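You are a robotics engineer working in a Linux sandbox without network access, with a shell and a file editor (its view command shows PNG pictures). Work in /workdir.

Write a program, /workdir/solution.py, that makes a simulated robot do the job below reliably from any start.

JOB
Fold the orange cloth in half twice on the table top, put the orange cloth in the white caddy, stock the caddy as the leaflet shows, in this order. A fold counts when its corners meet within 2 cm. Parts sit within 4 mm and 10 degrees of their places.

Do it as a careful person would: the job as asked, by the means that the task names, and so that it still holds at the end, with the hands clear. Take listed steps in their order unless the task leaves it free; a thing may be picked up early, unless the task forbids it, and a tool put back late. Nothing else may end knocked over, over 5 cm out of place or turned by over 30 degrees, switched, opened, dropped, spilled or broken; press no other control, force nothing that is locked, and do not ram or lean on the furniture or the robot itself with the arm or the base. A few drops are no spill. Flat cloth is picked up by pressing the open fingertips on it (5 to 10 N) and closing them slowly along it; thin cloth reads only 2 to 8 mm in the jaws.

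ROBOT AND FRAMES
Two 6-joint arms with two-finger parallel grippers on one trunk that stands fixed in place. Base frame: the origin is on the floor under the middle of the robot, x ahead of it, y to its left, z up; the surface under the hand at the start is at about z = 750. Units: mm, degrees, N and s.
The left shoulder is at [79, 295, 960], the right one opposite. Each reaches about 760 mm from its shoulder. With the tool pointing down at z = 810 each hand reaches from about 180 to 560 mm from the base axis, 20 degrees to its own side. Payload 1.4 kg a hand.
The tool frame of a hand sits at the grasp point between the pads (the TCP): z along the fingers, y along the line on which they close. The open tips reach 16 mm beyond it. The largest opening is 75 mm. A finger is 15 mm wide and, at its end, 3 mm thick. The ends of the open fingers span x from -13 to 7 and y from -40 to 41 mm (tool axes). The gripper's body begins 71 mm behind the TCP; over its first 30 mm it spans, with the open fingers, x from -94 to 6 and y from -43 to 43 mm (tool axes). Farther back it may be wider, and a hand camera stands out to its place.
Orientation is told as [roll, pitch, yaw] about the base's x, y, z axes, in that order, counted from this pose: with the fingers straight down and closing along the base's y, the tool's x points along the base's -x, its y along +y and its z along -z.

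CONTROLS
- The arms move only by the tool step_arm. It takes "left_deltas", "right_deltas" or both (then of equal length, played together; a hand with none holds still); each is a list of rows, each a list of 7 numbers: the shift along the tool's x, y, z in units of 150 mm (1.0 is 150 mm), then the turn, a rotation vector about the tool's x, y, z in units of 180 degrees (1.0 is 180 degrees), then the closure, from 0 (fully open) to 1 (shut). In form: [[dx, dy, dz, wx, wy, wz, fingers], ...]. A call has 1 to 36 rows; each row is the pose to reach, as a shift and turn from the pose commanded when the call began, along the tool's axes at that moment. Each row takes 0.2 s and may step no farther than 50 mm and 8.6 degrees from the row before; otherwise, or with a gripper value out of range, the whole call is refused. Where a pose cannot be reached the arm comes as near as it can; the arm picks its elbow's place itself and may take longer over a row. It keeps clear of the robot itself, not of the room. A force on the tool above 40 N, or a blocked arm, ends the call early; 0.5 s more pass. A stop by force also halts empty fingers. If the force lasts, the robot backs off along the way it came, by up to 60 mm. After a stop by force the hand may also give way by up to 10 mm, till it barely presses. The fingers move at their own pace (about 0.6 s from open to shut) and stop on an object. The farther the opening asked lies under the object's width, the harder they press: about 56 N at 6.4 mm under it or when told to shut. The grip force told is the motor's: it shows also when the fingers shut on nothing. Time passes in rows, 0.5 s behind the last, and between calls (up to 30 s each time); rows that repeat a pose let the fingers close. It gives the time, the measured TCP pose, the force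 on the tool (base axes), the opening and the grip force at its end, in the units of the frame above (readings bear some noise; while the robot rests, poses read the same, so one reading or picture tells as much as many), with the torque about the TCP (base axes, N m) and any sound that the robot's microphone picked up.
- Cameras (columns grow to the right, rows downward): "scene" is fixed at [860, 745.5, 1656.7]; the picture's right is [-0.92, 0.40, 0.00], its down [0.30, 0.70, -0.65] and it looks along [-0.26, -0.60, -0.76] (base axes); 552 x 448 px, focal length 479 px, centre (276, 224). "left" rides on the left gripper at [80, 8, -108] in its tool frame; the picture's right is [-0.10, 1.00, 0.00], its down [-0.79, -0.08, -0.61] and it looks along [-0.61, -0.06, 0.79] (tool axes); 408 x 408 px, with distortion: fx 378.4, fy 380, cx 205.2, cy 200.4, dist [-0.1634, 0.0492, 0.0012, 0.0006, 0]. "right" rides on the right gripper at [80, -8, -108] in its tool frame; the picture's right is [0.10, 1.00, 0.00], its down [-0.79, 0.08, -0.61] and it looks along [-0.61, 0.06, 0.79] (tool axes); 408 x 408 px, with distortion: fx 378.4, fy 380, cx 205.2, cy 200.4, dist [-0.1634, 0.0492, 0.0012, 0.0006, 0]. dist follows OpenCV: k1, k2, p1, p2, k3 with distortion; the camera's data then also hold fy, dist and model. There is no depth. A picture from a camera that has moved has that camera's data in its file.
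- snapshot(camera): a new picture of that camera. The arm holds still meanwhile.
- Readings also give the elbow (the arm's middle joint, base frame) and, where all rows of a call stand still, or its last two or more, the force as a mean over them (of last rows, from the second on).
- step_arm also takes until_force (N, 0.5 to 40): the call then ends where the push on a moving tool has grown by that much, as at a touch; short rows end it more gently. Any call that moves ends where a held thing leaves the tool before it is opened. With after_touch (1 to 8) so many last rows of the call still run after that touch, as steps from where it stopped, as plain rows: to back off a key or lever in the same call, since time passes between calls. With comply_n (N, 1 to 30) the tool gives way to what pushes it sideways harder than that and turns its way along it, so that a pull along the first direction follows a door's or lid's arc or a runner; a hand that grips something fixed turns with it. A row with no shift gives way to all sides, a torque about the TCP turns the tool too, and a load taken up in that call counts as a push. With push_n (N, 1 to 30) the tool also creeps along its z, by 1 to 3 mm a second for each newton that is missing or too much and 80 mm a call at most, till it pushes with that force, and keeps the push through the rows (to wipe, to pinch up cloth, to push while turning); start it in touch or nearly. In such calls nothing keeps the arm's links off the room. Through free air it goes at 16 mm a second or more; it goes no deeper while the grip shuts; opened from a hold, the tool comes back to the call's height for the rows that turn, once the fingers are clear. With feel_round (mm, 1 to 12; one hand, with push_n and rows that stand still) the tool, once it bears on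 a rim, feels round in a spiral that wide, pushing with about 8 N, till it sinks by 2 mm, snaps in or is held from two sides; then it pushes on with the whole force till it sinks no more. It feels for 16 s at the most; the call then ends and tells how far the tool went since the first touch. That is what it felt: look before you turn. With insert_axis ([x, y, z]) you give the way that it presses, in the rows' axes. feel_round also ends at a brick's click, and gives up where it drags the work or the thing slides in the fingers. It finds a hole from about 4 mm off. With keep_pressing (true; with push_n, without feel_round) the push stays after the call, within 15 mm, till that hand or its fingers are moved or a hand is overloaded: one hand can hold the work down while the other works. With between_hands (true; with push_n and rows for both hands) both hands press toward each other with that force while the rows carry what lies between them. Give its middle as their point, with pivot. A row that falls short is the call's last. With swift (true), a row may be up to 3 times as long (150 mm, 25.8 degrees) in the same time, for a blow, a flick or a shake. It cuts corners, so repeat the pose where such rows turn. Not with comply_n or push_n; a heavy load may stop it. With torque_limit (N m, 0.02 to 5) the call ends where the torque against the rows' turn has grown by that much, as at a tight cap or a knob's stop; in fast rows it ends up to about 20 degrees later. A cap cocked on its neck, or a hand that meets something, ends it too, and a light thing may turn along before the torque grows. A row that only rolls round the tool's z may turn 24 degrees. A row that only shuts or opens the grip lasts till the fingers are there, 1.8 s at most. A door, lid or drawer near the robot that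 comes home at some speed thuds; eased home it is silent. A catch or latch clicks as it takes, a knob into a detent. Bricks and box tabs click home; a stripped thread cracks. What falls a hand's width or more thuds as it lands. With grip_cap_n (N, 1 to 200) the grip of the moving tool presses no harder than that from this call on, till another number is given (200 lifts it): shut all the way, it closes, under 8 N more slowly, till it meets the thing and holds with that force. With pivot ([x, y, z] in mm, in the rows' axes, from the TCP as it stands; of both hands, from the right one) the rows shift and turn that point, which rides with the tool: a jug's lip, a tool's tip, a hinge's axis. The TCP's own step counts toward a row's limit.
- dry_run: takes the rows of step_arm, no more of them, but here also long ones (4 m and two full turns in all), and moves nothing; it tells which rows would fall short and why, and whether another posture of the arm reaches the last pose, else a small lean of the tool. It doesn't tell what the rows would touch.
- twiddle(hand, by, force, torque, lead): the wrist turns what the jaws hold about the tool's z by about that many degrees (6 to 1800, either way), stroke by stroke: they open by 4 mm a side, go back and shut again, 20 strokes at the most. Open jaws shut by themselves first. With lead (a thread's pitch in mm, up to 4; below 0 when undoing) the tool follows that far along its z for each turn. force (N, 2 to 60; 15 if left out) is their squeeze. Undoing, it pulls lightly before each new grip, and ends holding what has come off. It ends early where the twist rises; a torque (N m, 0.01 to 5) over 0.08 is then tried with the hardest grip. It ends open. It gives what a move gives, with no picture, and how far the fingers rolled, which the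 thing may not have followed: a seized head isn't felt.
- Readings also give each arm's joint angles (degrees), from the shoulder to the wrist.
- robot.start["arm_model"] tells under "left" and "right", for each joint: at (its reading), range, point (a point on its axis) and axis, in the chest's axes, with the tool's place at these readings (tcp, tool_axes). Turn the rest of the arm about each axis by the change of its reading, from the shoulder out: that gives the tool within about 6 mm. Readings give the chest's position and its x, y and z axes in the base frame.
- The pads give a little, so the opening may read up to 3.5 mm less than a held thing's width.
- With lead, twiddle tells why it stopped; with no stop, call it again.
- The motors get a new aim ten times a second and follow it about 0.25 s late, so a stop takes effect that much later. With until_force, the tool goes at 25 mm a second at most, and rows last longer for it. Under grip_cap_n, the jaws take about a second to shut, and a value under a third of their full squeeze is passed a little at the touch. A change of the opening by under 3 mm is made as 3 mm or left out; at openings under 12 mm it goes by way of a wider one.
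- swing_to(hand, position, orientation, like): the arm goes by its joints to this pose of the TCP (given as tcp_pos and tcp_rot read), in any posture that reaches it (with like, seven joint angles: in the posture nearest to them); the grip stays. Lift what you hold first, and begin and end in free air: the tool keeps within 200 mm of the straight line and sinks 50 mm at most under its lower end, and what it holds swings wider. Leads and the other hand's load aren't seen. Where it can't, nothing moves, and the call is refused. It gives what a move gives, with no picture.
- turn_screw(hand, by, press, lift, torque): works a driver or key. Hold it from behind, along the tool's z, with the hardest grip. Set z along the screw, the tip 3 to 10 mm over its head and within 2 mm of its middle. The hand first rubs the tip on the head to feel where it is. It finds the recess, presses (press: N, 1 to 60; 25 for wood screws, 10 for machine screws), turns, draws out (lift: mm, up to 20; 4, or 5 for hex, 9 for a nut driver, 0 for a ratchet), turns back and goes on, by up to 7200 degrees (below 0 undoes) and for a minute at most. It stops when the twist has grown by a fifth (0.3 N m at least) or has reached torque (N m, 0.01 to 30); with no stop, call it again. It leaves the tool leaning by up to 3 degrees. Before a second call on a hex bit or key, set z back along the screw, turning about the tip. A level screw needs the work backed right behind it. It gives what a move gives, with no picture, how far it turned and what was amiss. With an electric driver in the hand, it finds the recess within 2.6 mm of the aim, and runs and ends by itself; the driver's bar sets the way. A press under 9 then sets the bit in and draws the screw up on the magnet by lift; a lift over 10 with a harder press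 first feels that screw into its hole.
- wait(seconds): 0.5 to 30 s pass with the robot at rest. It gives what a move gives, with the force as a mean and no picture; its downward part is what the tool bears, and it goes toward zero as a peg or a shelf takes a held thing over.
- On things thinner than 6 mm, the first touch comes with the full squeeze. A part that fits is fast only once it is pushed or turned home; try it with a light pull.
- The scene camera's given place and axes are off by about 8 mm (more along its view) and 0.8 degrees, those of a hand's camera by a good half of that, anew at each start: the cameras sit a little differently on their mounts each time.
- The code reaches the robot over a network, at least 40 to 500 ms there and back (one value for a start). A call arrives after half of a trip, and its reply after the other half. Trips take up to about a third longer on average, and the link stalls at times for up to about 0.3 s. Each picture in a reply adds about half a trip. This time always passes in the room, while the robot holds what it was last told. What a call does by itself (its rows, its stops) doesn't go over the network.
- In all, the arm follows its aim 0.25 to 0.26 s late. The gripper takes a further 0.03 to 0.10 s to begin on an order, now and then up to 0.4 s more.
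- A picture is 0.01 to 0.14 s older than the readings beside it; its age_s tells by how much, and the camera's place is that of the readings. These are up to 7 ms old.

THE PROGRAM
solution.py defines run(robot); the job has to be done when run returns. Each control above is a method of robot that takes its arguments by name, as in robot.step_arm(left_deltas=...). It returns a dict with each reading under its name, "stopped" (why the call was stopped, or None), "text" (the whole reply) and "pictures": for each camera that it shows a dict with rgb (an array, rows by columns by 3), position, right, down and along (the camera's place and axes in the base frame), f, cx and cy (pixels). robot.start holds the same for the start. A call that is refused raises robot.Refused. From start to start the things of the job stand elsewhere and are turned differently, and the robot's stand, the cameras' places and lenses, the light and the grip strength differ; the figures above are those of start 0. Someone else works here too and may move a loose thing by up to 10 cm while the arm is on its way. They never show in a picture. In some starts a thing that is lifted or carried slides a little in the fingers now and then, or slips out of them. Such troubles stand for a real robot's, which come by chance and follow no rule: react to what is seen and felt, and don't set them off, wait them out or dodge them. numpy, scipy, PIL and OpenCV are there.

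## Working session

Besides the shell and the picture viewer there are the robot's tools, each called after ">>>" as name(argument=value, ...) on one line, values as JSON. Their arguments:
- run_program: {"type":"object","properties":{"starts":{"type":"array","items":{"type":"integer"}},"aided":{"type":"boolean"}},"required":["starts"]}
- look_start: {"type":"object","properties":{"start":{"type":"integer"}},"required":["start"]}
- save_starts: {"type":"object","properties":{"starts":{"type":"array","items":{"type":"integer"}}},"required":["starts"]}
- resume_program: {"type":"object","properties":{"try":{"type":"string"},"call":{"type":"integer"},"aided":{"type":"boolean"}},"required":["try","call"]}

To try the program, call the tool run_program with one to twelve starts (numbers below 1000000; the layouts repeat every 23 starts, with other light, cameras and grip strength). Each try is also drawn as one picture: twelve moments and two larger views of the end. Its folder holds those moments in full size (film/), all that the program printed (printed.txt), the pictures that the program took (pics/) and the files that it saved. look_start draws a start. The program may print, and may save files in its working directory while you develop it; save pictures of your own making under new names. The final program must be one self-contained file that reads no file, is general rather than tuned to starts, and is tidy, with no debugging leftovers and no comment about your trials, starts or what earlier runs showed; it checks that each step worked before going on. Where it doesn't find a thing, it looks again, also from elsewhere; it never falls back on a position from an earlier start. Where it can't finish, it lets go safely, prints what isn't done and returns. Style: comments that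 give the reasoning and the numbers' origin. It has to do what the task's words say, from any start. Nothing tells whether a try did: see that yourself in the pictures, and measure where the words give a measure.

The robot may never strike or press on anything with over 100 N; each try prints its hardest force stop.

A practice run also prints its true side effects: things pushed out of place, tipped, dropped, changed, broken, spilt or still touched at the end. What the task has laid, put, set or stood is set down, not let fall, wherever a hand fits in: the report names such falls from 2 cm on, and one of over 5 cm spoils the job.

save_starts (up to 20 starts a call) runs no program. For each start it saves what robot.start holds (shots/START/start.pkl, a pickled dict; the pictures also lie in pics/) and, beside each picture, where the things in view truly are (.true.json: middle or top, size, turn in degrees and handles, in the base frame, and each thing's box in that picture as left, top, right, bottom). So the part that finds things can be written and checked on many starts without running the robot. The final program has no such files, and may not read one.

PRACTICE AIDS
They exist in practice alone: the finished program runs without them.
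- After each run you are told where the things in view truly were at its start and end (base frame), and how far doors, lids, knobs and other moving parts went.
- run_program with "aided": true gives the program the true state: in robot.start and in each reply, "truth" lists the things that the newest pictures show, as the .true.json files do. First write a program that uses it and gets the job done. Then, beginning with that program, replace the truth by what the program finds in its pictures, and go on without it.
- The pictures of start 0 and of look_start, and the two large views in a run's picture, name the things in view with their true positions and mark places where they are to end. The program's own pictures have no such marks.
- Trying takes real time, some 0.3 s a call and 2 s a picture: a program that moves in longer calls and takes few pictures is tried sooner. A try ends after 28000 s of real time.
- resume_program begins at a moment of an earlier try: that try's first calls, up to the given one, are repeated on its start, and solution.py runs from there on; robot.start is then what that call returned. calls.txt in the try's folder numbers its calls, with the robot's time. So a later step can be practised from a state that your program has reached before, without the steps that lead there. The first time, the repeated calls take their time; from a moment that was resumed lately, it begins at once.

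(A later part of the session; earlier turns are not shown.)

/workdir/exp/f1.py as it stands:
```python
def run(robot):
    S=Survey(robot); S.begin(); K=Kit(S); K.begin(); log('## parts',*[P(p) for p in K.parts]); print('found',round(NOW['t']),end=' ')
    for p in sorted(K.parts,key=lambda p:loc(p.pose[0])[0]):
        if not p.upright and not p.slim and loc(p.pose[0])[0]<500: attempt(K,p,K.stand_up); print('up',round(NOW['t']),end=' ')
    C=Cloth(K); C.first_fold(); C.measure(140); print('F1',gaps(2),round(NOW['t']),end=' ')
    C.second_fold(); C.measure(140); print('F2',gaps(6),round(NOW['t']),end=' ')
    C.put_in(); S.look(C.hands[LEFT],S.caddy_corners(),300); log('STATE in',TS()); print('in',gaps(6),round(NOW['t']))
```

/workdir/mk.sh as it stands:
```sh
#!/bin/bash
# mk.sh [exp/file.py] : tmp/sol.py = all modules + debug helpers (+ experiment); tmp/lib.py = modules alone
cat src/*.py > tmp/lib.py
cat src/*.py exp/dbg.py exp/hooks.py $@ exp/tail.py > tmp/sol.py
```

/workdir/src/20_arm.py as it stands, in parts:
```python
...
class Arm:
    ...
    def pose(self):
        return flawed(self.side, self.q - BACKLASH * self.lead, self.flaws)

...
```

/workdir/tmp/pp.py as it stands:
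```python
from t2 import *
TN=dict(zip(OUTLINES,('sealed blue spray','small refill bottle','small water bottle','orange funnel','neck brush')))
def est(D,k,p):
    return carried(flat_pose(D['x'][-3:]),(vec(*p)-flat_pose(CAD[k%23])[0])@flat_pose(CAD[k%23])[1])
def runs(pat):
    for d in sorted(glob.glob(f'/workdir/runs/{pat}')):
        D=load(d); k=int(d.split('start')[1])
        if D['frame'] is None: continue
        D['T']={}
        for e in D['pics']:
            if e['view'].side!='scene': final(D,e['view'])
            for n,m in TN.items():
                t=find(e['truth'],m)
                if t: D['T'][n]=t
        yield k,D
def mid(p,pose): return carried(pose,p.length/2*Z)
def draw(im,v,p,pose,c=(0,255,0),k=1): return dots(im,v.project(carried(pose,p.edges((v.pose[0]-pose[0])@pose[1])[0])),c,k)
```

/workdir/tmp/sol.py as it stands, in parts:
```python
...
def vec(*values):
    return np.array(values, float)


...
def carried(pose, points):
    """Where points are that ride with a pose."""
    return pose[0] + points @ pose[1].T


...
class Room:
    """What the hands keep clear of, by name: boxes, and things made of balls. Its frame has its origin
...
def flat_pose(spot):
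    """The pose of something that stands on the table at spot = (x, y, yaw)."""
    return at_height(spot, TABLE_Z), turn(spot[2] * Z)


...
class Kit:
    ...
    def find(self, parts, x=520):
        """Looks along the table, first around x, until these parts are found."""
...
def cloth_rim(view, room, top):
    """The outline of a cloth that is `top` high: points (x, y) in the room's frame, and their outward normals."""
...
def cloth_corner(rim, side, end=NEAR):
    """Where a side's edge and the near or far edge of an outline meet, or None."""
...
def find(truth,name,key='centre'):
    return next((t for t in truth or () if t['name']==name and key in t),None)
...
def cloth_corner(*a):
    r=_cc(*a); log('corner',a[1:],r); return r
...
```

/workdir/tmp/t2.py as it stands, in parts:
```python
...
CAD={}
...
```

```bash
cd /workdir; cat src/10_geometry.py src/20_arm.py src/25_shape.py
```

```text
import copy

import cv2
import numpy as np
from scipy.optimize import least_squares
from scipy.spatial.transform import Rotation

# ------------------------------------------------------------------ geometry

TABLE_Z = 750.0
X, Y, Z = np.eye(3)
FINGERS_DOWN = np.diag([-1.0, 1.0, -1.0])    # the tool's axes at roll = pitch = yaw = 0


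def vec(*values):
    return np.array(values, float)


def norm(v):
    return np.linalg.norm(v, axis=-1)


def unit(v):
    return v / (norm(v)[..., None] + 1e-12)


def at_height(p, z):
    return vec(p[0], p[1], z)


def heading(v):
    return np.degrees(np.arctan2(v[..., 1], v[..., 0]))


def toward(deg):
    return about(Z, deg)[..., 0]


def wrap(deg, period=360.0):
    return (deg + period / 2) % period - period / 2


def grid(*ranges):
    """All combinations of the values, one per row."""
    return np.stack(np.meshgrid(*ranges, indexing="ij"), -1).reshape(-1, len(ranges)).astype(float)


def turn(rotvec):
    """Matrices of rotation vectors given in degrees."""
    rotvec = np.radians(np.asarray(rotvec, float))
    if rotvec.ndim == 1:
        return cv2.Rodrigues(rotvec)[0]
    return Rotation.from_rotvec(rotvec.reshape(-1, 3)).as_matrix().reshape(*rotvec.shape, 3)


def about(axis, deg):
    return turn(np.multiply.outer(deg, axis))


def turn_of(matrix):
    return Rotation.from_matrix(matrix).as_rotvec(degrees=True)


def tool(azimuth, tilt=0.0, roll=0.0):
    """Tool axes with the fingers leaning by `tilt` toward `azimuth`, rolled about their length."""
    return about(Z, azimuth) @ about(-Y, tilt) @ about(Z, roll) @ FINGERS_DOWN


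def from_rpy(rpy):
    return Rotation.from_euler("xyz", rpy, degrees=True).as_matrix() @ FINGERS_DOWN


def to_rpy(axes):
    return Rotation.from_matrix(axes @ FINGERS_DOWN).as_euler("xyz", degrees=True)


# A pose is (place, axes). Most functions here also take many poses at once, as a pair of arrays.

def compose(a, b):
    return a[0] + (a[1] @ b[0][..., None])[..., 0], a[1] @ b[1]


def relative(a, b):
    """Pose b as seen from pose a."""
    return (b[0] - a[0]) @ a[1], a[1].T @ b[1]


def inverted(pose):
    return -pose[0] @ pose[1], pose[1].T


def carried(pose, points):
    """Where points are that ride with a pose."""
    return pose[0] + points @ pose[1].T


def shifted(pose, shift):
    return pose[0] + shift, pose[1]


def nudged(pose, change):
    """A pose shifted by change[:3] and turned by change[3:], both in the axes it is told in."""
    return pose[0] + change[:3], turn(change[3:]) @ pose[1]


def stacked(poses):
    return tuple(map(np.array, zip(*poses)))


def chosen(poses, index):
    return poses[0][index], poses[1][index]


def blend(a, b, share):
    """The pose at `share` of the straight way from pose a to pose b."""
    return a[0] + share * (b[0] - a[0]), a[1] @ turn(share * turn_of(a[1].T @ b[1]))


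def apart(a, b):
    """Distance in mm and angle in degrees between two poses."""
    return norm(a[0] - b[0]), np.degrees(np.arccos(np.clip(((a[1] * b[1]).sum() - 1) / 2, -1, 1)))


def jacobian(function, x, step=1e-3):
    here = function(x)
    return here, np.stack([(function(x + step * e) - here) / step for e in np.eye(len(x))], -1)


# The arm in closed form, with the lengths and ranges of robot.start["arm_model"]: a turret, three
# pitch joints in one upright plane, then a swing and a roll of the wrist.
TURRET = {"left": vec(60, 300, 960), "right": vec(60, -300, 960)}
SHOULDER_OUT, UPPER_ARM, FOREARM, WRIST_LINK, FOREARM_BEND = 20.0, 264.0, 252.2, 74.0, 13.76
WRIST_IN_TOOL = vec(-44, 0, -166.3)
# The elbow's lower bound keeps 10 degrees from the stretched arm, where it cannot be steered.
JOINT_LOW = vec(-140, -88, FOREARM_BEND + 10, -88, 2, -118)
JOINT_HIGH = vec(140, 118, 175, 88, 178, 118)


def links(q):
    """Unit vectors along the upper arm, the forearm and the wrist's link."""
    pitch = np.radians(np.cumsum(q[..., 1:4], -1) - vec(0, FOREARM_BEND, 0))[..., None]
    return np.sin(pitch) * toward(q[..., 0])[..., None, :] + np.cos(pitch) * Z


def forward(side, q):
    wrist = TURRET[side] + SHOULDER_OUT * toward(q[..., 0]) + vec(UPPER_ARM, FOREARM, WRIST_LINK) @ links(q)
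    axes = about(Z, q[..., 0]) @ about(Y, q[..., 1:4].sum(-1)) @ about(X, q[..., 4] - 90) @ about(Z, q[..., 5])
    return wrist - axes @ WRIST_IN_TOOL, axes


def inverse(side, pose, least_bend=-np.inf):
    """Joint angles for a pose, elbow up. Beyond reach, the elbow's angle runs on below its bound, unless
    it is to keep a least bend: then the arm points at the pose."""
    wrist = pose[0] + pose[1] @ WRIST_IN_TOOL - TURRET[side]
    azimuth = heading(wrist)
    m = about(Z, -azimuth) @ pose[1]
    pitch = np.arctan2(m[..., 0, 2], m[..., 2, 2]) % (2 * np.pi)
    out = norm(wrist[..., :2]) - SHOULDER_OUT - WRIST_LINK * np.sin(pitch)
    up = wrist[..., 2] - WRIST_LINK * np.cos(pitch)
    c = (out ** 2 + up ** 2 - UPPER_ARM ** 2 - FOREARM ** 2) / (2 * UPPER_ARM * FOREARM)
    bend = np.maximum(np.where(c < 1, np.arccos(np.clip(c, -1, 1)), 1 - c), np.radians(least_bend))
    shoulder = np.arctan2(out, up) - np.arctan2(FOREARM * np.sin(bend), UPPER_ARM + FOREARM * np.cos(bend))
    shoulder, elbow = np.degrees(shoulder), np.degrees(bend) + FOREARM_BEND
    swing = 90 - np.degrees(np.arcsin(np.clip(m[..., 1, 2], -1, 1)))
    roll = np.degrees(np.arctan2(m[..., 1, 0], m[..., 1, 1]))
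    return np.stack([azimuth, shoulder, elbow, np.degrees(pitch) - shoulder - elbow, swing, roll], -1)


def joint_room(q):
    """Degrees left to each joint's nearer limit."""
    return np.minimum(q - JOINT_LOW, JOINT_HIGH - q)


# ------------------------------------------------------------------ moving the arms

class Trouble(Exception):
    """A step that cannot be carried out as planned."""


FULL_GAP = 75.0
ROW_MM, ROW_DEG, MAX_ROWS = 48.0, 8.3, 36    # just inside the limits of step_arm
# Friction lets each joint trail its command by about this many degrees. These are first guesses:
# every free move refines them.
JOINT_PLAY = vec(0.42, 1.1, 0.95, 0.9, 0.85, 0.85)
JOINT_GIVE = vec(0.5, 0.5, 0.42, 2.2, 3.5, 3.5)    # degrees per N m, from pressing on the table
# The gears' slack: a link stays this far behind its motor (measured with the hand cameras).
BACKLASH = vec(0.2, 0.07, 0.05, 0.05, 0.1, 0.1)
# Why the tool is not where it is read, each with its usual size: zero errors of the six joints
# (degrees), shift (mm) and turn of the tool, shift and turn of the arm's foot.
FLAW_SIZES = np.r_[0.6, 0.6, 0.9, 2.0, 1.6, 1.2, [2.5] * 3, 0.4, 0.4, 0.9, [3.0] * 3, 0.6, 0.6, 0.3]
FLAW_GROUPS = [6, 9, 12, 15]


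def flawed(side, q, flaws):
    joint, tool_shift, tool_turn, base_shift, base_turn = np.split(flaws, FLAW_GROUPS)
    place, axes = forward(side, q + joint)
    foot = turn(base_turn)
    return TURRET[side] + base_shift + (place + axes @ tool_shift - TURRET[side]) @ foot.T, foot @ axes @ turn(tool_turn)


def sample(ways, speed):
    """One pose per 0.2 s row along straight pieces through equally many poses per way, easing in and out."""
    spans = np.max([[max(mm / (0.2 * speed), deg / np.clip(0.06 * speed, 3, 7), 1e-3)
                     for mm, deg in map(apart, way[:-1], way[1:])] for way in ways], 0)
    marks = np.r_[0, np.cumsum(spans)]
    steps = np.r_[0.5, np.ones(int(np.ceil(marks[-1] - 1.3))), 0.55, 0.25] if marks[-1] > 1.3 else np.ones(2)
    where = np.interp(np.cumsum(steps) / steps.sum() * marks[-1], marks, np.arange(len(marks)))
    index = np.minimum(where.astype(int), len(marks) - 2)
    return [[blend(way[i], way[i + 1], w - i) for i, w in zip(index, where)] for way in ways]


class Arm:
    """One arm. Poses given to it and taken from it are true ones, not the motors' readings."""

    def __init__(self, robot, side):
        self.robot, self.side = robot, side
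        self.flaws = np.zeros(len(FLAW_SIZES))
        self.opening = FULL_GAP
        self.load = np.zeros((0, 4))    # what the hand holds, as balls in tool axes
        # Per joint: the middle and the half width of its play, their covariance, and the side of
        # the play (-1 to 1) that the command is on.
        self.play = np.c_[np.zeros(6), JOINT_PLAY]
        self.play_cov = np.tile(np.diag([0.05, 0.03]), (6, 1, 1))
        self.lead = np.zeros(6)
        self.take(robot.start)
        self.command = self.reading

    def take(self, reply):
        def get(name):
            return reply[f"{self.side}_{name}"]
        self.reading = vec(*get("tcp_pos")), from_rpy(get("tcp_rot"))
        self.force, self.gap = vec(*get("wrist_force")), get("finger_gap")

    @property
    def q(self):
        return inverse(self.side, self.reading)

    @property
    def pose(self):
        return flawed(self.side, self.q - BACKLASH * self.lead, self.flaws)

    def joints(self, pose, least_bend=-np.inf):
        """The motor angles that truly give this pose."""
        joint, tool_shift, tool_turn, base_shift, base_turn = np.split(self.flaws, FLAW_GROUPS)
        back = turn(-base_turn)
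        axes = back @ pose[1] @ turn(-tool_turn)
        place = TURRET[self.side] + (pose[0] - TURRET[self.side] - base_shift) @ back.T - axes @ tool_shift
        return inverse(self.side, (place, axes), least_bend) - joint

    def bearing(self, point):
        return heading(point - TURRET[self.side])

    def commands(self, path, onward=False):
        """The poses to command so that the joints, trailing by their play, follow the path. If it goes
        `onward` the way the joints have come, they keep their present trail, which is more exact."""
        middle, half = self.play.T
        trail = inverse(self.side, self.command) - self.q
        self.lead = np.clip((trail - middle) / half, -1, 1)
        before, aims = self.q - BACKLASH * self.lead, []
        for pose, q in zip(path, np.clip(self.joints(stacked(path), 10), JOINT_LOW - 3, JOINT_HIGH + 1)):
            if apart(flawed(self.side, q, self.flaws), pose)[0] > 30:
                raise Trouble(f"the {self.side} arm cannot reach {pose[0].round()}")
            if not onward:
                self.lead = np.clip(self.lead + (q - before) / 0.1, -1, 1)
                trail = middle + self.lead * half
            aims.append(q + trail + self.lead * BACKLASH)
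            before = q
        return list(zip(*forward(self.side, np.array(aims))))

    def learn(self, q_before):
        """Kalman step: a joint that has just moved freely trails by one half of its play. One that
        sticks although it trails by more shows that the play is wider."""
        trail = inverse(self.side, self.command) - self.q
        travel = abs(self.q - q_before)
        self.play_cov += np.eye(2) * 0.003 * min(1 + travel.max() / 8, 4)
        stuck = self.lead * (trail - self.play[:, 0]) > self.play[:, 1] + 0.2
        for j in np.flatnonzero(((travel > 0.2) | stuck) & (abs(self.lead) > 0.99)):
            h = vec(1, self.lead[j])
            # Stick and slip scatter it by 0.2 degrees; after a fast move the joint is still creeping.
            noise = 0.04 + (travel[j] / 25) ** 2
            gain = self.play_cov[j] @ h / (h @ self.play_cov[j] @ h + noise)
            self.play[j] += gain * (trail[j] - h @ self.play[j])
            self.play_cov[j] -= np.outer(gain, h @ self.play_cov[j])
        self.play[:, 1] = np.clip(self.play[:, 1], 0.4 * JOINT_PLAY, 2 * JOINT_PLAY)

    def row(self, command, opening):
        place, axes = self.command
        return np.r_[axes.T @ (command[0] - place) / 150, turn_of(axes.T @ command[1]) / 180,
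                     1 - opening / FULL_GAP].tolist()

    def move(self, *poses, speed=200, opening=None, free=True, **options):
        """Goes through the poses at `speed` mm/s. Returns why it was stopped, or None."""
        if opening is not None:
            self.opening = opening
        return glide({self: poses}, speed, free, **options)

    def arc(self, start, goal):
        """Poses on the way on which every joint turns evenly; it stays within reach if its ends do."""
        a, b = self.joints(start, 10), self.joints(goal, 10)
        return list(zip(*flawed(self.side, np.linspace(a, b, int(abs(b - a).max() / 5) + 2)[1:], self.flaws)))

    def settle(self, pose, within=1.0, tries=2):
        for _ in range(tries):
            mm, deg = apart(self.pose, pose)
            if mm < within and deg < 0.6 * within:
                break
            self.move(pose, speed=60)

    def relax(self):
        """Ends a push where the hand has got to, so that it does not spring on when it comes free."""
        self.move(self.pose, speed=60, free=False)

    def leaning(self, pose, point, force):
        """The pose to aim at so that the hand, held at `pose`, pushes with `force` at `point` (tool axes).
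        Aiming straight into the table instead would make the soft wrist skid."""
        q = self.joints(pose, 10)

        def place(q):
            return carried(flawed(self.side, q, self.flaws), point)

        torques = force @ jacobian(place, q)[1] * np.degrees(1e-3)
        return flawed(self.side, np.clip(q + JOINT_GIVE * torques, JOINT_LOW, JOINT_HIGH), self.flaws)

    def swing(self, pose):
        """A move by the joints. Its aim is absolute, so it also makes the command known exactly."""
        q_before, q = self.q, self.joints(pose)
        self.lead = np.sign(q - q_before)
        command = forward(self.side, q + self.play[:, 0] + self.lead * self.play[:, 1])
        self.take(self.robot.swing_to(hand=self.side, position=command[0].tolist(),
                                      orientation=to_rpy(command[1]).tolist()))
        self.command = command
        self.learn(q_before)


def drive(paths, free=True, onward=False, openings=None, **options):
    """Plays equally long paths, given by arm, as may be an opening for each pose. Returns why they were
    stopped, or None."""
    arms = list(paths)
    q_before = [arm.q for arm in arms]
    rows, numbers = [tuple(arm.command for arm in arms)], [0]
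    for number, goal in enumerate(zip(*[arm.commands(paths[arm], onward) for arm in arms])):
        last = rows[-1]
        n = int(max(max(mm / ROW_MM, deg / ROW_DEG) for mm, deg in map(apart, last, goal))) + 1
        rows += [tuple(blend(a, b, k / n) for a, b in zip(last, goal)) for k in range(1, n + 1)]
        numbers += [number] * n
    for first in range(1, len(rows), MAX_ROWS):
        part = rows[first:first + MAX_ROWS]
        deltas = {arm.side + "_deltas": [] for arm in arms}
        for i, arm in enumerate(arms):
            for row, number in zip(part, numbers[first:]):
                arm.opening = openings[arm][number] if openings else arm.opening
                deltas[arm.side + "_deltas"].append(arm.row(row[i], arm.opening))
        reply = arms[0].robot.step_arm(**deltas, **options)
        stopped = reply["stopped"] or ("out of reach" if "out of reach" in reply["text"] else None)
        for i, arm in enumerate(arms):
            arm.take(reply)
            arm.command = part[-1][i]
            if stopped and "measured one" in stopped:
                arm.command = arm.reading
            elif stopped:
                # The command then rests on the rows' way, level with the tool.
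                way = [r[i] for r in rows[first - 1:first + MAX_ROWS]]
                way = [blend(a, b, s) for a, b in zip(way[:-1], way[1:]) for s in np.linspace(0, 1, 12)]
                arm.command = min(way, key=lambda pose: np.dot(apart(pose, arm.reading), (1, 0.3)))
                arm.play_cov[:, 0, 0] += 0.3
        if stopped:
            return stopped
    if free:
        for arm, q in zip(arms, q_before):
            arm.learn(q)
    return None


def glide(ways, speed, free=True, **options):
    """Takes each arm through its poses, all in step."""
    return drive(dict(zip(ways, sample([[arm.pose, *way] for arm, way in ways.items()], speed))), free, **options)


def grip(openings, **options):
    """Plays a row for each opening, given by arm, and leaves the arms' commands as they are."""
    deltas = {arm.side + "_deltas": [arm.row(arm.command, o) for o in rows] for arm, rows in openings.items()}
    reply = next(iter(openings)).robot.step_arm(**deltas, **options)
    for arm, rows in openings.items():
        arm.take(reply)
        arm.opening = rows[-1]
        if reply["stopped"]:
            arm.command, arm.opening = arm.reading, np.clip(arm.gap, 0, FULL_GAP)
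    return reply["stopped"]


# ------------------------------------------------------------------ keeping clear

# The hand as balls (x, y, z, radius) in tool axes, after pictures of it. For a finger, y counts
# outward from its pad.
FINGER_BALLS = np.array([(x, out, z, r) for z, out, r, xs in (
    (13, 1.5, 3, (-2, 4)), (0, 2, 4, (-13, -4, 4)), (-15, 3, 5, (-22, -9, 4)), (-32, 5, 7, (-32, -14, 4)),
    (-50, 9, 10, (-55, -35, -15, 3)), (-61, 12, 12, (-92, -72, -50, -25, 0))) for x in xs], float)
BODY_BALLS = np.array([*[(x, y, -78, 16) for x in (-80, -44, -8) for y in (-30, 0, 30)],
                       *[(-44, 0, z, 31) for z in (-105, -135, -165, -185)], (-82, 0, -100, 25),
                       *[(x, 0, -108, 8) for x in (0, 20, 40, 60)], (80, 0, -108, 24)], float)
TIP_BALLS = 10    # so many of the first balls are the fingers' ends
FINGERTIPS = vec(2, 0, 16)
SIGHT = unit(vec(-0.42, 0, 0.91))    # tool axes: the middle of what the camera sees past the open fingers
# Where a hand waits: drawn back to its own side, out of the other's way and of the scene camera's view.
PARKED = {"left": (vec(230, 470, 1000), tool(20, 20)), "right": (vec(230, -470, 1000), tool(-20, 20))}


def body(arm, pose, gap):
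    """The hand, its load and the forearm as balls in the base frame."""
    finger = FINGER_BALLS + vec(0, gap / 2, 0, 0)
    hand = np.vstack([np.stack([finger, finger * vec(1, -1, 1, 1)], 1).reshape(-1, 4), BODY_BALLS, arm.load])
    # Back from the wrist: one ball on its link and six along the forearm.
    back = np.array([(0, 0, 0.6 * WRIST_LINK), *[(0, s, WRIST_LINK) for s in range(0, 260, 50)]])
    forearm = (pose[0] + pose[1] @ WRIST_IN_TOOL)[..., None, :] - back @ links(inverse(arm.side, pose))
    centres = np.concatenate([pose[0][..., None, :] + hand[:, :3] @ pose[1].swapaxes(-1, -2), forearm], -2)
    radii = np.broadcast_to(np.r_[hand[:, 3], [40] * len(back)], centres.shape[:-1])
    return np.concatenate([centres, radii[..., None]], -1)


def clearance(balls, others):
    """For each ball, the air between it and the nearest of the others."""
    a, b = balls[..., :3], others[..., :3]
    squares = (a * a).sum(-1)[..., None] + (b * b).sum(-1)[..., None, :] - 2 * a @ b.swapaxes(-1, -2)
    return (np.sqrt(np.maximum(squares, 0)) - others[..., None, :, 3]).min(-1) - balls[..., 3]


def box(pose, xs, ys, zs):
    """A box over these ranges in a pose's frame, as its middle's pose and its half sizes."""
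    low, high = np.array([xs, ys, zs], float).T
    return (carried(pose, (low + high) / 2), pose[1]), (high - low) / 2


def off_box(balls, pose, half):
    beyond = abs((balls[..., :3] - pose[0]) @ pose[1]) - half
    return norm(np.maximum(beyond, 0)) + np.minimum(beyond.max(-1), 0) - balls[..., 3]


def placed(point, axes, anchor=FINGERTIPS):
    """The pose with these axes that brings `anchor` (tool axes) to `point`."""
    place = point - (axes @ anchor[..., None])[..., 0]
    return place, np.broadcast_to(axes, (*place.shape, 3))


def fingertips(arm):
    return carried(arm.pose, FINGERTIPS)


class Room:
    """What the hands keep clear of, by name: boxes, and things made of balls. Its frame has its origin
    on the table's near edge, x along that edge to the right and y into the table."""

    def __init__(self, arms):
        self.arms, self.frame = arms, None
        base = np.zeros(3), np.eye(3)
        # The robot's beam and turrets reach as far as dry_run lets a hand come. Until the table has
        # been searched, the hands stay above bottle height.
        self.boxes = {"beam": [box(base, (-100, 167), (-440, 440), (755, 852))],
                      "unknown": [box(base, (0, 2000), (-2000, 2000), (0, TABLE_Z + 125))]}
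        self.things = {"turrets": np.array([(*place[:2], z, 75) for place in TURRET.values() for z in (880, 940)])}

    def at(self, x, y, z=0.0):
        return carried(self.frame, np.stack(np.broadcast_arrays(x, y, z), -1))

    def local(self, points):
        return (points - self.frame[0]) @ self.frame[1]

    def other(self, arm):
        return next(other for other in self.arms.values() if other is not arm)

    def air(self, balls, but=()):
        """For each ball of a hand, the air around it. The fingers' ends may touch the table."""
        gaps = [clearance(balls, np.vstack([thing for name, thing in self.things.items() if name not in but]))]
        for name, boxes in self.boxes.items():
            for one in boxes if name not in but else ():
                gaps.append(off_box(balls, *one))
                if name == "table":
                    gaps[-1] += 4    # its height is well known
                    gaps[-1][..., :TIP_BALLS] = 100
        return np.min(gaps, 0)

    def misfits(self, arm, pose, gap, but=(), margin=10):
        """By how much a pose comes too near to the joints' limits and to all that is not named in `but`."""
        balls, other = body(arm, pose, gap), self.other(arm)
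        out = [6 - joint_room(arm.joints(pose)), (margin - self.air(balls, but)) / 3]
        if other.side not in but:
            out.append(crowding(balls, body(other, other.pose, other.gap)))
        return np.maximum(np.concatenate(out, -1), 0)

    def strain(self, *args, **options):
        return (self.misfits(*args, **options) ** 2).sum(-1)

    def contrive(self, wishes, gap, like=None, but=()):
        """Turns each hand as little as need be about its fingertips, so that it is within reach and
        clear. A wish is (point, axes) by arm. Returns the poses by arm."""
        but = (*but, *(arm.side for arm in wishes))

        def poses(x):
            return {arm: placed(point, axes @ turn(x[..., 3 * i:3 * i + 3]))
                    for i, (arm, (point, axes)) in enumerate(wishes.items())}

        def misses(x):
            tried = poses(x)
            out = [x / 30, *[self.misfits(arm, pose, gap, but) for arm, pose in tried.items()]]
            if len(tried) == 2:
                out.append(crowding(*[body(arm, pose, gap) for arm, pose in tried.items()]))
            return np.concatenate(out, -1)

        def slope(step):
            tried = misses(start + step + 0.01 * np.eye(len(step) + 1, len(step), -1))
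            return (tried[1:] - tried[0]).T / 0.01

        start = np.concatenate([turn_of(axes.T @ like[arm][1]) if like else np.zeros(3)
                                for arm, (_, axes) in wishes.items()])
        fit = least_squares(lambda step: misses(start + step), 0 * start, slope, x_scale=10, ftol=1e-3, max_nfev=25)
        return poses(start + fit.x)

    def route(self, arm, goal, but=()):
        """The clearest of the ways that rise, go over by the joints and come down, and its strain."""
        start, gap = arm.pose, max(arm.gap, arm.opening)
        ends = self.strain(arm, stacked([start, goal]), gap, but, margin=18).max()    # no way avoids these

        def rise(pose, height, back):
            way = Z - back * pose[1][:, 2] * vec(1, 1, 0) - back * toward(arm.bearing(pose[0]))
            q = arm.joints(shifted(pose, np.outer(np.linspace(0, height, int(height / 25) + 1), way)), 16)
            # Where the wrist would come near a limit, the hand leans instead.
            q[:, 3:] = np.clip(q, np.minimum(JOINT_LOW + 6, q[0]), np.maximum(JOINT_HIGH - 6, q[0]))[:, 3:]
            return list(zip(*flawed(arm.side, q, arm.flaws)))

        best = (np.inf, None, None)
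        for up, down, back in sorted(grid(*[(0, 45, 95, 150, 210)] * 2, (0, 0.35)), key=lambda row: row @ (1, 1, 900)):
            detour = (up + down + 900 * back) / 150
            if best[0] < detour + 0.3:
                break
            first, last = rise(start, up, back), rise(goal, down, back)[::-1]
            way = [*first[1:], *arm.arc(first[-1], last[0]), *last[1:]]
            strains = self.strain(arm, stacked(way), gap, but, margin=18)
            # Going straight up or down beside a thing is safe at any distance, crossing is not.
            strain = max(strains.max() - ends, 0) + strains[len(first) - 1:-len(last)].sum()
            best = min(best, (strain + detour, strain, way), key=lambda option: option[0])
        return best[2], best[1]

    def travel(self, arm, goal, but=(), opening=None, speed=230, ask=True):
        """Takes a hand through free air to a pose; an empty other hand that is in the way is parked."""
        other = self.other(arm)
        way, strain = self.route(arm, goal, (*but, other.side))
        if crowding(body(arm, stacked(way), arm.gap), body(other, other.pose, other.gap)).any():
            if ask and not len(other.load):
                self.park(other, ask=False)
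            way, strain = self.route(arm, goal, but)
        if strain > 300:
            raise Trouble(f"the {arm.side} hand has no clear way")
        stopped = arm.move(*way, speed=speed, opening=opening)
        if stopped:
            raise Trouble(f"the {arm.side} hand was stopped on its way: {stopped}")

    def park(self, arm, ask=True):
        if apart(arm.pose, PARKED[arm.side])[0] > 40:
            self.travel(arm, PARKED[arm.side], ask=ask)


def crowding(balls, others):
    """By how much two arms are too near. The robot's own check refuses moves from about 35 mm on."""
    return np.maximum(50 - clearance(balls, others), 0) / 4
```

```bash
cd /workdir; cat src/30_view.py src/50_survey.py
```

```text
# ------------------------------------------------------------------ pictures

def pick(image, spots):
    """The image's values at fractional pixel places (..., 2); zero outside it."""
    flat = spots.reshape(-1, 2).astype(np.float32)
    sheet = np.vstack([flat, np.zeros((1000 - len(flat) % 1000, 2), np.float32)]).reshape(-1, 1000, 2)
    values = cv2.remap(image, sheet, None, cv2.INTER_LINEAR, borderMode=cv2.BORDER_CONSTANT)
    return values.reshape(-1, *image.shape[2:])[:len(flat)].reshape(spots.shape[:-1] + image.shape[2:])


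def slopes(image, blur):
    smooth = cv2.GaussianBlur(image, (0, 0), blur)
    return cv2.Sobel(smooth, -1, 1, 0) / 8, cv2.Sobel(smooth, -1, 0, 1) / 8


class View:
    """A picture, its lens and the pose of its camera (axes: right, down, along)."""

    def __init__(self, picture):
        self.rgb = np.asarray(picture["rgb"])
        # The root makes edges in dark and in bright parts count alike.
        self.tone = np.sqrt(self.rgb.astype(np.float32) + 4)
        self.size = vec(*self.rgb.shape[1::-1])
        self.focal = vec(picture["f"], picture.get("fy", picture["f"]))
        self.centre = vec(picture["cx"], picture["cy"])
        self.dist = vec(*picture.get("dist", np.zeros(5)))
        self.pose = vec(*picture["position"]), np.array([picture[k] for k in ("right", "down", "along")], float).T
        self.clear = np.ones(self.rgb.shape[:2], np.float32)    # 0 where the hand is in the way

    def project(self, points, pose=None):
        place, axes = pose or self.pose
        p = (points - place) @ axes
        x, y = np.moveaxis(p[..., :2] / np.maximum(p[..., 2:], 1e-3), -1, 0)
        x, y = np.clip(x, -1.2, 1.2), np.clip(y, -1.2, 1.2)      # the lens model holds only near the picture
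        k1, k2, p1, p2 = self.dist[:4]
        r2 = x * x + y * y
        gain = 1 + k1 * r2 + k2 * r2 * r2
        return np.stack([x * gain + 2 * p1 * x * y + p2 * (r2 + 2 * x * x),
                         y * gain + p1 * (r2 + 2 * y * y) + 2 * p2 * x * y], -1) * self.focal + self.centre

    def rays(self, spots):
        ideal = (np.asarray(spots, float).reshape(-1, 1, 2) - self.centre) / self.focal
        flat = cv2.undistortPoints(ideal, np.eye(3), self.dist)[:, 0]
        return unit(np.c_[flat, np.ones(len(flat))] @ self.pose[1].T)

    def on_level(self, spots, z):
        rays = self.rays(spots)
        return self.pose[0] + rays * ((z - self.pose[0][2]) / np.minimum(rays[:, 2], -0.02))[:, None]

    def shows(self, spots):
        return pick(self.clear, spots) > 0.99

    def without(self, balls):
        """This view with the balls (x, y, z, radius) marked as being in the way."""
        view = copy.copy(self)
        view.clear = self.clear.copy()
        depths = (balls[:, :3] - self.pose[0]) @ self.pose[1][:, 2]
        for spot, depth, radius in zip(self.project(balls[:, :3]), depths, balls[:, 3]):
            if depth > radius:
                cv2.circle(view.clear, spot.round().astype(int).tolist(), int(self.focal[0] * radius / depth) + 3, 0, -1)
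        return view

    def across(self, points, tangents, pose=None):
        """Where edge points lie in the picture, and the unit steps across their edges there."""
        spots = self.project(points, pose)
        along = unit(self.project(points + 0.1 * tangents, pose) - spots)
        return spots, np.c_[along[:, 1], -along[:, 0]]

    def edges(self, image, spots, steps, reach, strength):
        """The strongest edge within `reach` pixels of each spot, and a weight from 0 to 1 for it.
        `strength` rates the image's slope along the step; 1 stands for a clear edge."""
        offsets = np.arange(-reach - 0.5, reach + 0.51, 0.25)
        profile = pick(image, spots[:, None] + steps[:, None] * offsets[:, None])
        rating = strength(profile[:, 4:] - profile[:, :-4])
        best = rating.argmax(1)
        found = spots + steps * offsets[best + 2][:, None]
        inside = (best > 0) & (best < rating.shape[1] - 1) & self.shows(found - 2 * steps) & self.shows(found + 2 * steps)
        return found, np.clip(rating.max(1), 0, 1) * inside


def robust_fit(misses, x, scale, prior=None, rounds=4):
    """Gauss-Newton with Cauchy weights. Returns x, the last misses and the information matrix."""
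    for _ in range(rounds):
        miss, slope = jacobian(misses, x)
        weight = 1 / (1 + (miss / scale) ** 2)
        information = slope.T @ (slope * weight[:, None]) + 1e-6 * np.eye(len(x))
        pull = slope.T @ (weight * miss)
        if prior is not None:
            middle, spread = prior
            information, pull = information + np.diag(spread ** -2.0), pull + (x - middle) * spread ** -2.0
        x = x - np.linalg.solve(information, pull)
    return x, misses(x), information


# One finger's outline as the hand camera sees it, in tool axes; y counts outward from its pad.
FINGER_OUTLINE = vec((13, 17, -50), (9.5, 6, -14), (7, 2.7, 16), (7, 0, 16), (-4, 0, 16), (-18, 0, 0),
                     (-29.5, 0, -18), (-40.3, 0, -35))


def finger_outlines(gap):
    return [(FINGER_OUTLINE + gap / 2 * Y) * vec(1, side, 1) for side in (-1, 1)]


def stated_mount(robot, side):
    """The camera's pose in the tool frame as the robot states it."""
    tool_pose = vec(*robot.start[side + "_tcp_pos"]), from_rpy(robot.start[side + "_tcp_rot"])
    place, axes = relative(tool_pose, View(robot.start["pictures"][side]).pose)
    return place, Rotation.from_matrix(axes).as_matrix()


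def true_mount(views, mount):
    """The camera's pose in the tool frame, from the outline of the open fingers in its pictures."""
    points, tangents = [], []
    for outline in finger_outlines(FULL_GAP):
        for a, b, n, first in zip(outline[:-1], outline[1:], (8, 10, 1, 4, 5, 5, 5), (0.4, 0, 0, 0, 0, 0, 0)):
            points.append(a + (first + (1 - first) * (np.arange(n) + 0.5) / n)[:, None] * (b - a))
            tangents.append(np.tile(unit(b - a), (n, 1)))
    points, tangents = np.vstack(points), np.vstack(tangents)
    lens, axes = copy.copy(views[0]), mount[1]
    lens.clear = np.ones_like(lens.clear)
    steps = lens.across(points, tangents, mount)[1]
    # The mount may be off by 12 mm sideways and twice that along the view: try a grid first.
    shifts = grid(range(-12, 13), range(-12, 13), range(-24, 25, 2)) @ axes.T
    tried = lens.project(points - shifts[:, None], mount)
    score = 0
    for view in views[:3]:
        du, dv = slopes(view.tone, 2.0)
        score += np.minimum(norm(pick(du, tried) * steps[:, :1] + pick(dv, tried) * steps[:, 1:]), 0.5).sum(1)
    x = np.r_[shifts[score.argmax()], 0, 0, 0]
    images = [cv2.GaussianBlur(view.tone, (0, 0), 0.9) for view in views]
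    for reach in (4, 2.5, 2):
        spots, steps = lens.across(points, tangents, nudged(mount, x))
        found, weight = map(np.array, zip(*[lens.edges(image, spots, steps, reach, lambda d: norm(d) / 0.6)
                                            for image in images]))
        x = robust_fit(lambda x: (((lens.project(points, nudged(mount, x)) - found) * steps).sum(-1) * weight).ravel(),
                       x, 0.7, (np.zeros(6), np.r_[[20] * 3, [0.3 / np.sqrt(len(views))] * 3]))[0]
    return nudged(mount, x)


def hide_hand(view, mount, gap):
    """Marks the fingers and the gripper's body as not clear."""
    hidden = np.zeros(view.clear.shape, np.uint8)
    for outline, side in zip(finger_outlines(gap), (-1, 1)):
        ring = np.vstack([(13, side * (gap / 2 + 24), -66), outline, (-58, side * gap / 2, -62), (13, side * gap / 2, -66)])
        ring = np.vstack([np.linspace(a, b, 5) for a, b in zip(ring[:-1], ring[1:])])
        cv2.fillPoly(hidden, [view.project(ring, mount).round().astype(np.int32)], 1)
    hidden[int(view.project(vec(8, 0, -60), mount)[1]) - 10:] = 1
    view.clear = 1 - cv2.dilate(hidden, np.ones((7, 7))).astype(np.float32)



# ------------------------------------------------------------------ knowing where the hands are

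TABLE_END = 715.0    # mm from the caddy's middle to the table's right end


def warmth(view):
    """High on wood and on the cloth, about zero on the floor and on all that is grey."""
    return view.tone[..., 0] - view.tone[..., 2]


def redness(view):
    return cv2.GaussianBlur(view.tone[..., 0] - view.tone[..., 1], (0, 0), 0.8)


def orange(view):
    """1 where the picture has the cloth's colour. Its redness is 2.7 to 4.3, the wood's less than half of that."""
    red = redness(view)
    sure = red[(red > 2.4) & (red < 4.8) & (view.tone[..., 0] > 10.5)]
    level = np.median(sure) if len(sure) > 300 else 3.5
    return ((red > 0.68 * level) & (red < 1.5 * level)).astype(np.float32)


def sight_edge(view, frame, search, slant):
    """Two spots in the picture on the table's near edge, which may lie `search` mm and `slant` degrees
    off the x axis of `frame`; or None. Beyond the edge nothing is as brown as the wood."""
    view = copy.copy(view)
    view.clear = view.clear * (1 - cv2.dilate(orange(view), np.ones((9, 9))))
    along = np.arange(-400, 900, 5.0)
    along = along[view.shows(view.project(carried(frame, np.outer(along, X)))) | (search > 30)]
    if len(along) < 8:
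        return None
    middle = (view.on_level(view.centre, TABLE_Z)[0] - frame[0]) @ frame[1][:, 0]
    lines = grid(np.arange(-search, search + 1, 1.5), np.arange(-slant, slant + 0.1, 1.0))
    inward = lines[:, :1] + np.tan(np.radians(lines[:, 1:])) * (along - middle)
    points = carried(frame, along[:, None] * X + inward[..., None] * Y)
    brown = cv2.GaussianBlur(np.clip(warmth(view), 0.3, 1.8), (0, 0), 1.0)
    inside, outside = [view.project(points + side * 2.5 * frame[1][:, 1]) for side in (1, -1)]
    contrast = (pick(brown, inside) - pick(brown, outside)) * view.shows(inside) * view.shows(outside)
    points = points[contrast.sum(1).argmax()]
    spots, steps = view.across(points, np.broadcast_to(frame[1][:, 0], points.shape))
    found, weight = view.edges(brown, spots, steps, 4, lambda d: d / 0.25)
    good = weight > 0.5
    if good.sum() < 8:
        return None
    flat = view.on_level(found[good], TABLE_Z)[:, :2]
    line = cv2.fitLine(flat.astype(np.float32), cv2.DIST_HUBER, 0.5, 0.01, 0.001)[:, 0]
    off, on = (flat - line[2:]) @ vec(-line[1], line[0]), (flat - line[2:]) @ line[:2]
    on = on[abs(off) < 1.2]
    if len(on) < max(8, 0.5 * view.shows(spots).sum()):
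        return None
    return view.project(np.array([at_height(line[2:] + s * line[:2], TABLE_Z) for s in np.percentile(on, (15, 85))]))


class Survey:
    """A Kalman filter over the flaws of both arms, the table's near edge and the caddy, each of the two
    as (x, y, yaw). The caddy stands level and its shape is known, so a picture of it tells where that
    camera truly is; a picture of the edge tells it across the edge."""

    EDGE, CADDY = slice(-6, -3), slice(-3, None)

    def __init__(self, robot):
        self.robot = robot
        self.arms = {side: Arm(robot, side) for side in TURRET}
        self.room = Room(self.arms)
        self.stated = {side: stated_mount(robot, side) for side in TURRET}
        self.mounts = dict(self.stated)
        n = len(FLAW_SIZES)
        self.slices = {"left": slice(0, n), "right": slice(n, 2 * n)}
        self.x = np.zeros(2 * n + 6)
        self.cov = np.diag(np.r_[FLAW_SIZES, FLAW_SIZES, np.ones(6)] ** 2)

    @property
    def caddy(self):
        return flat_pose(self.x[self.CADDY])

    def guess(self, which, spot, cov):
        """Forgets where the caddy or the edge was."""
        self.x[which] = spot
        self.cov[which], self.cov[:, which] = 0, 0
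        self.cov[which, which] = cov
        self.publish()

    def publish(self):
        for side, arm in self.arms.items():
            arm.flaws = self.x[self.slices[side]].copy()
        if self.room.frame is not None:
            self.room.frame = flat_pose(self.x[self.EDGE])
            self.room.boxes["table"] = [box(self.room.frame, (-600, TABLE_END), (0, 900), (-100, 0))]
            self.room.boxes["caddy"] = caddy_boxes(self.caddy)

    def camera(self, view, x):
        return compose(flawed(view.side, view.q, x[self.slices[view.side]]), self.mounts[view.side])

    def update(self, view):
        """Brings a view's pose up to what is now known."""
        view.pose = self.camera(view, self.x)
        hide_hand(view, self.mounts[view.side], view.gap)
        return view

    def picture(self, arm):
        view = View(self.robot.snapshot(camera=arm.side)["pictures"][arm.side])
        # The wrist creeps on after a move. The picture's stated pose tells where it is now.
        place, axes = compose(view.pose, inverted(self.stated[arm.side]))
        arm.reading = place, Rotation.from_matrix(axes).as_matrix()
        view.side, view.q, view.gap = arm.side, arm.q - BACKLASH * arm.lead, arm.gap
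        return self.update(view)

    def fuse(self, view, misses, noise, limit):
        """Kalman step, unless the surprise (chi squared) is over `limit`. Returns whether it was made."""
        x = self.x
        for _ in range(2):
            miss, slope = jacobian(misses, x)
            surprise = miss + slope @ (self.x - x)
            spread = np.linalg.inv(slope @ self.cov @ slope.T + noise)
            gain = self.cov @ slope.T @ spread
            x = self.x - gain @ surprise
        if surprise @ spread @ surprise > limit:
            return False
        self.x, self.cov = x, self.cov - gain @ slope @ self.cov
        self.publish()
        self.update(view)
        return True

    def see_caddy(self, view, search):
        def expected(x):
            return relative(flat_pose(x[self.CADDY]), self.camera(view, x))

        def misses(x):
            place, axes = expected(x)
            return np.r_[place - eye[0], turn_of(axes @ eye[1].T)]

        sighting = sight_caddy(self.update(view), expected(self.x), search)
        if sighting is None:
            return False
        eye, information = sighting
        # What the model of the flaws leaves unexplained: about 0.7 mm and 0.1 degrees.
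        return self.fuse(view, misses, np.linalg.inv(information) + np.diag(np.repeat([0.7, 0.1], 3) ** 2), 80)

    def see_edge(self, view, search=15, slant=3):
        def misses(x):
            """How far the two spots' rays meet the table off the edge."""
            place, axes = relative(flat_pose(x[self.EDGE]), self.camera(view, x))
            turned = rays @ axes.T
            return place[1] - place[2] * turned[:, 1] / turned[:, 2]

        spots = sight_edge(self.update(view), self.room.frame, search, slant)
        if spots is None:
            return False
        rays = view.rays(spots) @ view.pose[1]
        return self.fuse(view, misses, np.eye(2) * 0.5 ** 2 + 0.8 ** 2, 40)

    def vantage(self, arm, points, distance, earlier=(), but=()):
        """A pose from which the camera has the points in sight from about that far and steeply, and
        from another side than in the `earlier` views. None if there is none."""
        target, mount = points.mean(0), self.mounts[arm.side]
        turns = grid(range(-45, 46, 15), range(-35, 66, 10), range(-100, 101, 20), (1, 1.2, 1.5, 1.9, 2.4))
        axes = tool(arm.bearing(target) + turns[:, 0], turns[:, 1], turns[:, 2])
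        poses = placed(target, axes, mount[0] + SIGHT * distance * turns[:, 3:])
        q, sight = arm.joints(poses), axes @ SIGHT
        lens = View(self.robot.start["pictures"][arm.side])
        hide_hand(lens, mount, FULL_GAP)
        lens.clear = cv2.erode(lens.clear, np.ones((25, 25)), borderValue=0)
        hidden = ~lens.shows(lens.project((points - poses[0][:, None]) @ axes, mount))
        cost = 6 * hidden.mean(1) + 2 * np.log(turns[:, 3]) + 3 * (1 + sight[:, 2]) + abs(q - arm.q).max(1) / 120
        cost += 1000 * (joint_room(q).min(1) < 6) + 30 * np.maximum(sight[:, 2] + 0.7, 0)
        for view in earlier:
            cost += 2 * np.exp(-(norm(sight - unit(target - view.pose[0])) / 0.35) ** 2)
            cost += np.exp(-((q[:, 5] - view.q[5]) / 40) ** 2) * (view.side == arm.side)
        for name, balls in self.room.things.items():
            if name not in but:    # things that stand in the line of sight
                offsets = balls[:, :3] - target
                before = -sight @ offsets.T
                cost += 2 * ((before > 0) & (norm(offsets) ** 2 - before ** 2 < (balls[:, 3] + 15) ** 2)).any(1)
        best = np.argsort(cost)[:400]
        strain = self.room.strain(arm, chosen(poses, best), FULL_GAP, (self.room.other(arm).side,), margin=25)
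        index = (cost[best] + strain).argmin()
        return chosen(poses, best[index]) if strain[index] < 10 and cost[best[index]] < 1000 else None

    def look(self, arm, points, distance, **options):
        pose = self.vantage(arm, points, distance, **options)
        if pose is None:
            raise Trouble(f"the {arm.side} hand finds no place to look from")
        self.room.travel(arm, pose, opening=None if len(arm.load) else FULL_GAP)
        return self.picture(arm)

    def caddy_corners(self):
        return carried(self.caddy, grid((-110, 110), (-80, 140), [TRAY_RIM]))

    def search_views(self):
        """The scene camera's picture, in which the arms may hide much, then each hand's from high up."""
        yield View(self.robot.snapshot(camera="scene")["pictures"]["scene"])
        views = []
        for side, bearing in (*[("left", b) for b in (0, 35, 10, -35, 20, -15)], *[("right", b) for b in (10, -35, 40)]):
            spot = at_height(TURRET[side] + 600 * toward(bearing), TABLE_Z)
            views.append(self.look(self.arms[side], spot[None], 560, earlier=views[-2:]))
            yield views[-1]

    def calibrate(self, arm, views=()):
        """Looks at the caddy from several sides. Returns whether three of the pictures agree on it."""
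        views, known = list(views), (self.x.copy(), self.cov.copy())
        for count in (3, 4, 5):
            while len(views) < count:
                views.append(self.look(arm, self.caddy_corners(), 320, earlier=views))
            self.mounts[arm.side] = true_mount(views, self.stated[arm.side])
            for first in range(count):    # a poor fit in the picture taken first would bar the others
                if sum(self.see_caddy(view, 48) for view in views[first:] + views[:first]) >= 3:
                    return True
                self.x, self.cov = copy.deepcopy(known)
                self.publish()
        return False

    def find_caddy(self):
        """Follows each hint with closer looks. Returns the arm that has recognised the caddy."""
        loosely = np.diag(vec(40, 40, 10) ** 2)
        for view in self.search_views():
            (score, spot), views = spot_caddy(view), []
            # In full view the caddy scores over 0.7. Half hidden it scores about 0.5, as other things do,
            # so a weak hint is checked from farther off.
            while len(views) < 3 and score > (0.5 if hasattr(view, "side") else 0.62):
                self.guess(self.CADDY, spot, loosely)
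                arm = min(self.arms.values(), key=lambda arm: norm(TURRET[arm.side][:2] - spot[:2]))
                pose = self.vantage(arm, self.caddy_corners(), 320 if score > 0.68 else 440, views)
                if pose is None:
                    break
                self.room.travel(arm, pose)
                view = self.picture(arm)
                views.append(view)
                score, spot = spot_caddy(view)
                if score > 0.68:
                    self.guess(self.CADDY, spot, loosely)
                    if self.calibrate(arm, [view]):
                        return arm
        raise Trouble("the caddy was not found")

    def begin(self):
        """Finds the caddy and the table's edge, and with them the errors of both arms."""
        for side, arm in self.arms.items():
            arm.swing(PARKED[side])
        near = self.find_caddy()
        far = self.room.other(near)
        # The tray faces the robot, so the edge runs before it, roughly along its front.
        axes = self.caddy[1]
        self.room.frame = self.caddy
        self.guess(self.EDGE, np.r_[carried(self.caddy, (TRAY_BACK - 70) * Y)[:2], self.x[-1]],
                   axes @ np.diag(vec(0.01, 80, 15) ** 2) @ axes.T)
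        views = []
        for x in (260, 150, -150):
            views.append(self.look(near, self.room.at(vec(x - 120, x + 120, x), vec(0, 0, 170)), 380))
            if self.see_edge(views[-1], 100, 20):
                break
        else:
            raise Trouble("the table's edge was not found")
        self.room.park(near)
        if not self.calibrate(far):
            raise Trouble(f"the {far.side} camera does not recognise the caddy")
        return views
```

```bash
cd /workdir; ./mk.sh exp/f1.py; cd tmp; cat > cc.py <<'E'
from pp import *
import sys
ims=[];labs=[]
for k,D in runs(sys.argv[1]):
    room=Room({}); room.frame=D['frame']
    F=flat_pose(CAD[k%23]); F=carried(F,-170*Y),F[1]
    for i,e in enumerate(D['pics']):
        v=e['view']
        c=find(e['truth'],'orange cloth')
        if v.side=='scene' or c is None: continue
        C=(vec(*c['own_corners'])-F[0])@F[1]
        if abs(C[:,2]).max()>12 or C[:,1].min()<-25: continue
        rim=cloth_rim(v,room,6)
        out=[]
        for side in (-1,1):
            p=cloth_corner(rim,side)
            if p is not None:
                t=C[(C[:,:2]@(side,-1)).argmax()]
                out.append((side,(p-t[:2]).round(1).tolist()))
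        if out:
            print(k,i,v.side,e['tag'],round(v.pose[0][2]-750),out)
E
python cc.py '027*' | head -70
```

```text
2346 0 left begin 352 [(-1, [-1.5, 0.9])]
2346 3 left begin 343 [(-1, [0.7, -2.8])]
2346 5 right calibrate 219 [(-1, [-6.6, -1.3])]
2346 8 right begin 383 [(-1, [-1.4, -1.9])]
2350 0 left begin 381 [(-1, [-5.5, 1.1])]
2350 1 left calibrate 268 [(-1, [-4.1, 0.4])]
2350 3 left begin 330 [(1, [-2.4, 0.8])]
2350 5 right calibrate 293 [(-1, [-7.1, 1.3])]
2350 7 right begin 383 [(1, [-1.0, -2.9])]
2350 8 right begin 382 [(1, [0.3, 104.7])]
2350 9 right begin 283 [(1, [3.2, 1.1])]
2350 10 right begin 379 [(-1, [-2.9, -2.6]), (1, [-2.7, -2.3])]
2350 11 right begin 333 [(-1, [-1.9, -0.7]), (1, [-2.4, -1.2])]
2350 13 left stand_up 220 [(1, [-1.3, -1.7])]
2352 1 left calibrate 305 [(-1, [3.3, -0.6])]
2352 3 left begin 338 [(-1, [2.6, 0.6]), (1, [6.4, 0.7])]
2352 7 right begin 381 [(1, [149.5, 190.8])]
2352 8 right begin 271 [(1, [9.7, -9.9])]
2352 9 right begin 339 [(1, [1.6, 73.3])]
2352 10 right stand_up 205 [(1, [5.3, -2.5])]
2353 1 left calibrate 271 [(-1, [1.7, 0.6])]
2353 3 left begin 339 [(-1, [0.9, -0.5]), (1, [1.6, -0.9])]
2353 6 right calibrate 364 [(-1, [-0.8, 0.4])]
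2353 7 right begin 365 [(1, [8.9, -4.8])]
2353 8 right begin 369 [(1, [8.1, -3.2])]
2353 10 left lay_out 191 [(1, [1.6, -0.0])]
2353 11 left stand_up 209 [(1, [3.1, -0.5])]
2357 0 left begin 347 [(-1, [-4.9, -0.3])]
2357 3 left begin 338 [(-1, [-2.6, -1.3])]
2357 5 right calibrate 265 [(-1, [-7.6, 1.4])]
2357 8 right begin 386 [(1, [28.5, -17.8])]
2357 9 right make_room 206 [(1, [20.1, 33.8])]
2357 10 right make_room 160 [(-1, [326.1, 179.2])]
2357 14 right make_room 207 [(1, [25.6, 25.3])]
2357 16 right set_down 208 [(-1, [169.5, -61.2])]
2359 3 left begin 329 [(-1, [1.2, 1.8]), (1, [2.7, 1.6])]
2359 5 right calibrate 262 [(-1, [-6.5, 1.7])]
2359 6 right calibrate 368 [(-1, [-3.6, 1.0])]
2362 0 left begin 351 [(-1, [-1.0, 1.9])]
2362 3 left begin 330 [(-1, [1.6, 1.5]), (1, [3.6, 1.8])]
2362 4 right calibrate 348 [(-1, [0.6, 1.8])]
2362 5 right calibrate 286 [(-1, [-1.3, 2.3])]
2362 6 right calibrate 442 [(-1, [-1.5, 3.3])]
2362 10 right lay_out 197 [(1, [5.0, 2.7])]
2362 11 right lay_out 197 [(1, [3.6, 2.6])]
2362 12 left stand_up 216 [(1, [2.3, 2.1])]
```

```bash
cd /workdir; ./mk.sh exp/f1.py; cp tmp/sol.py solution.py
```

```text
(no output)
```

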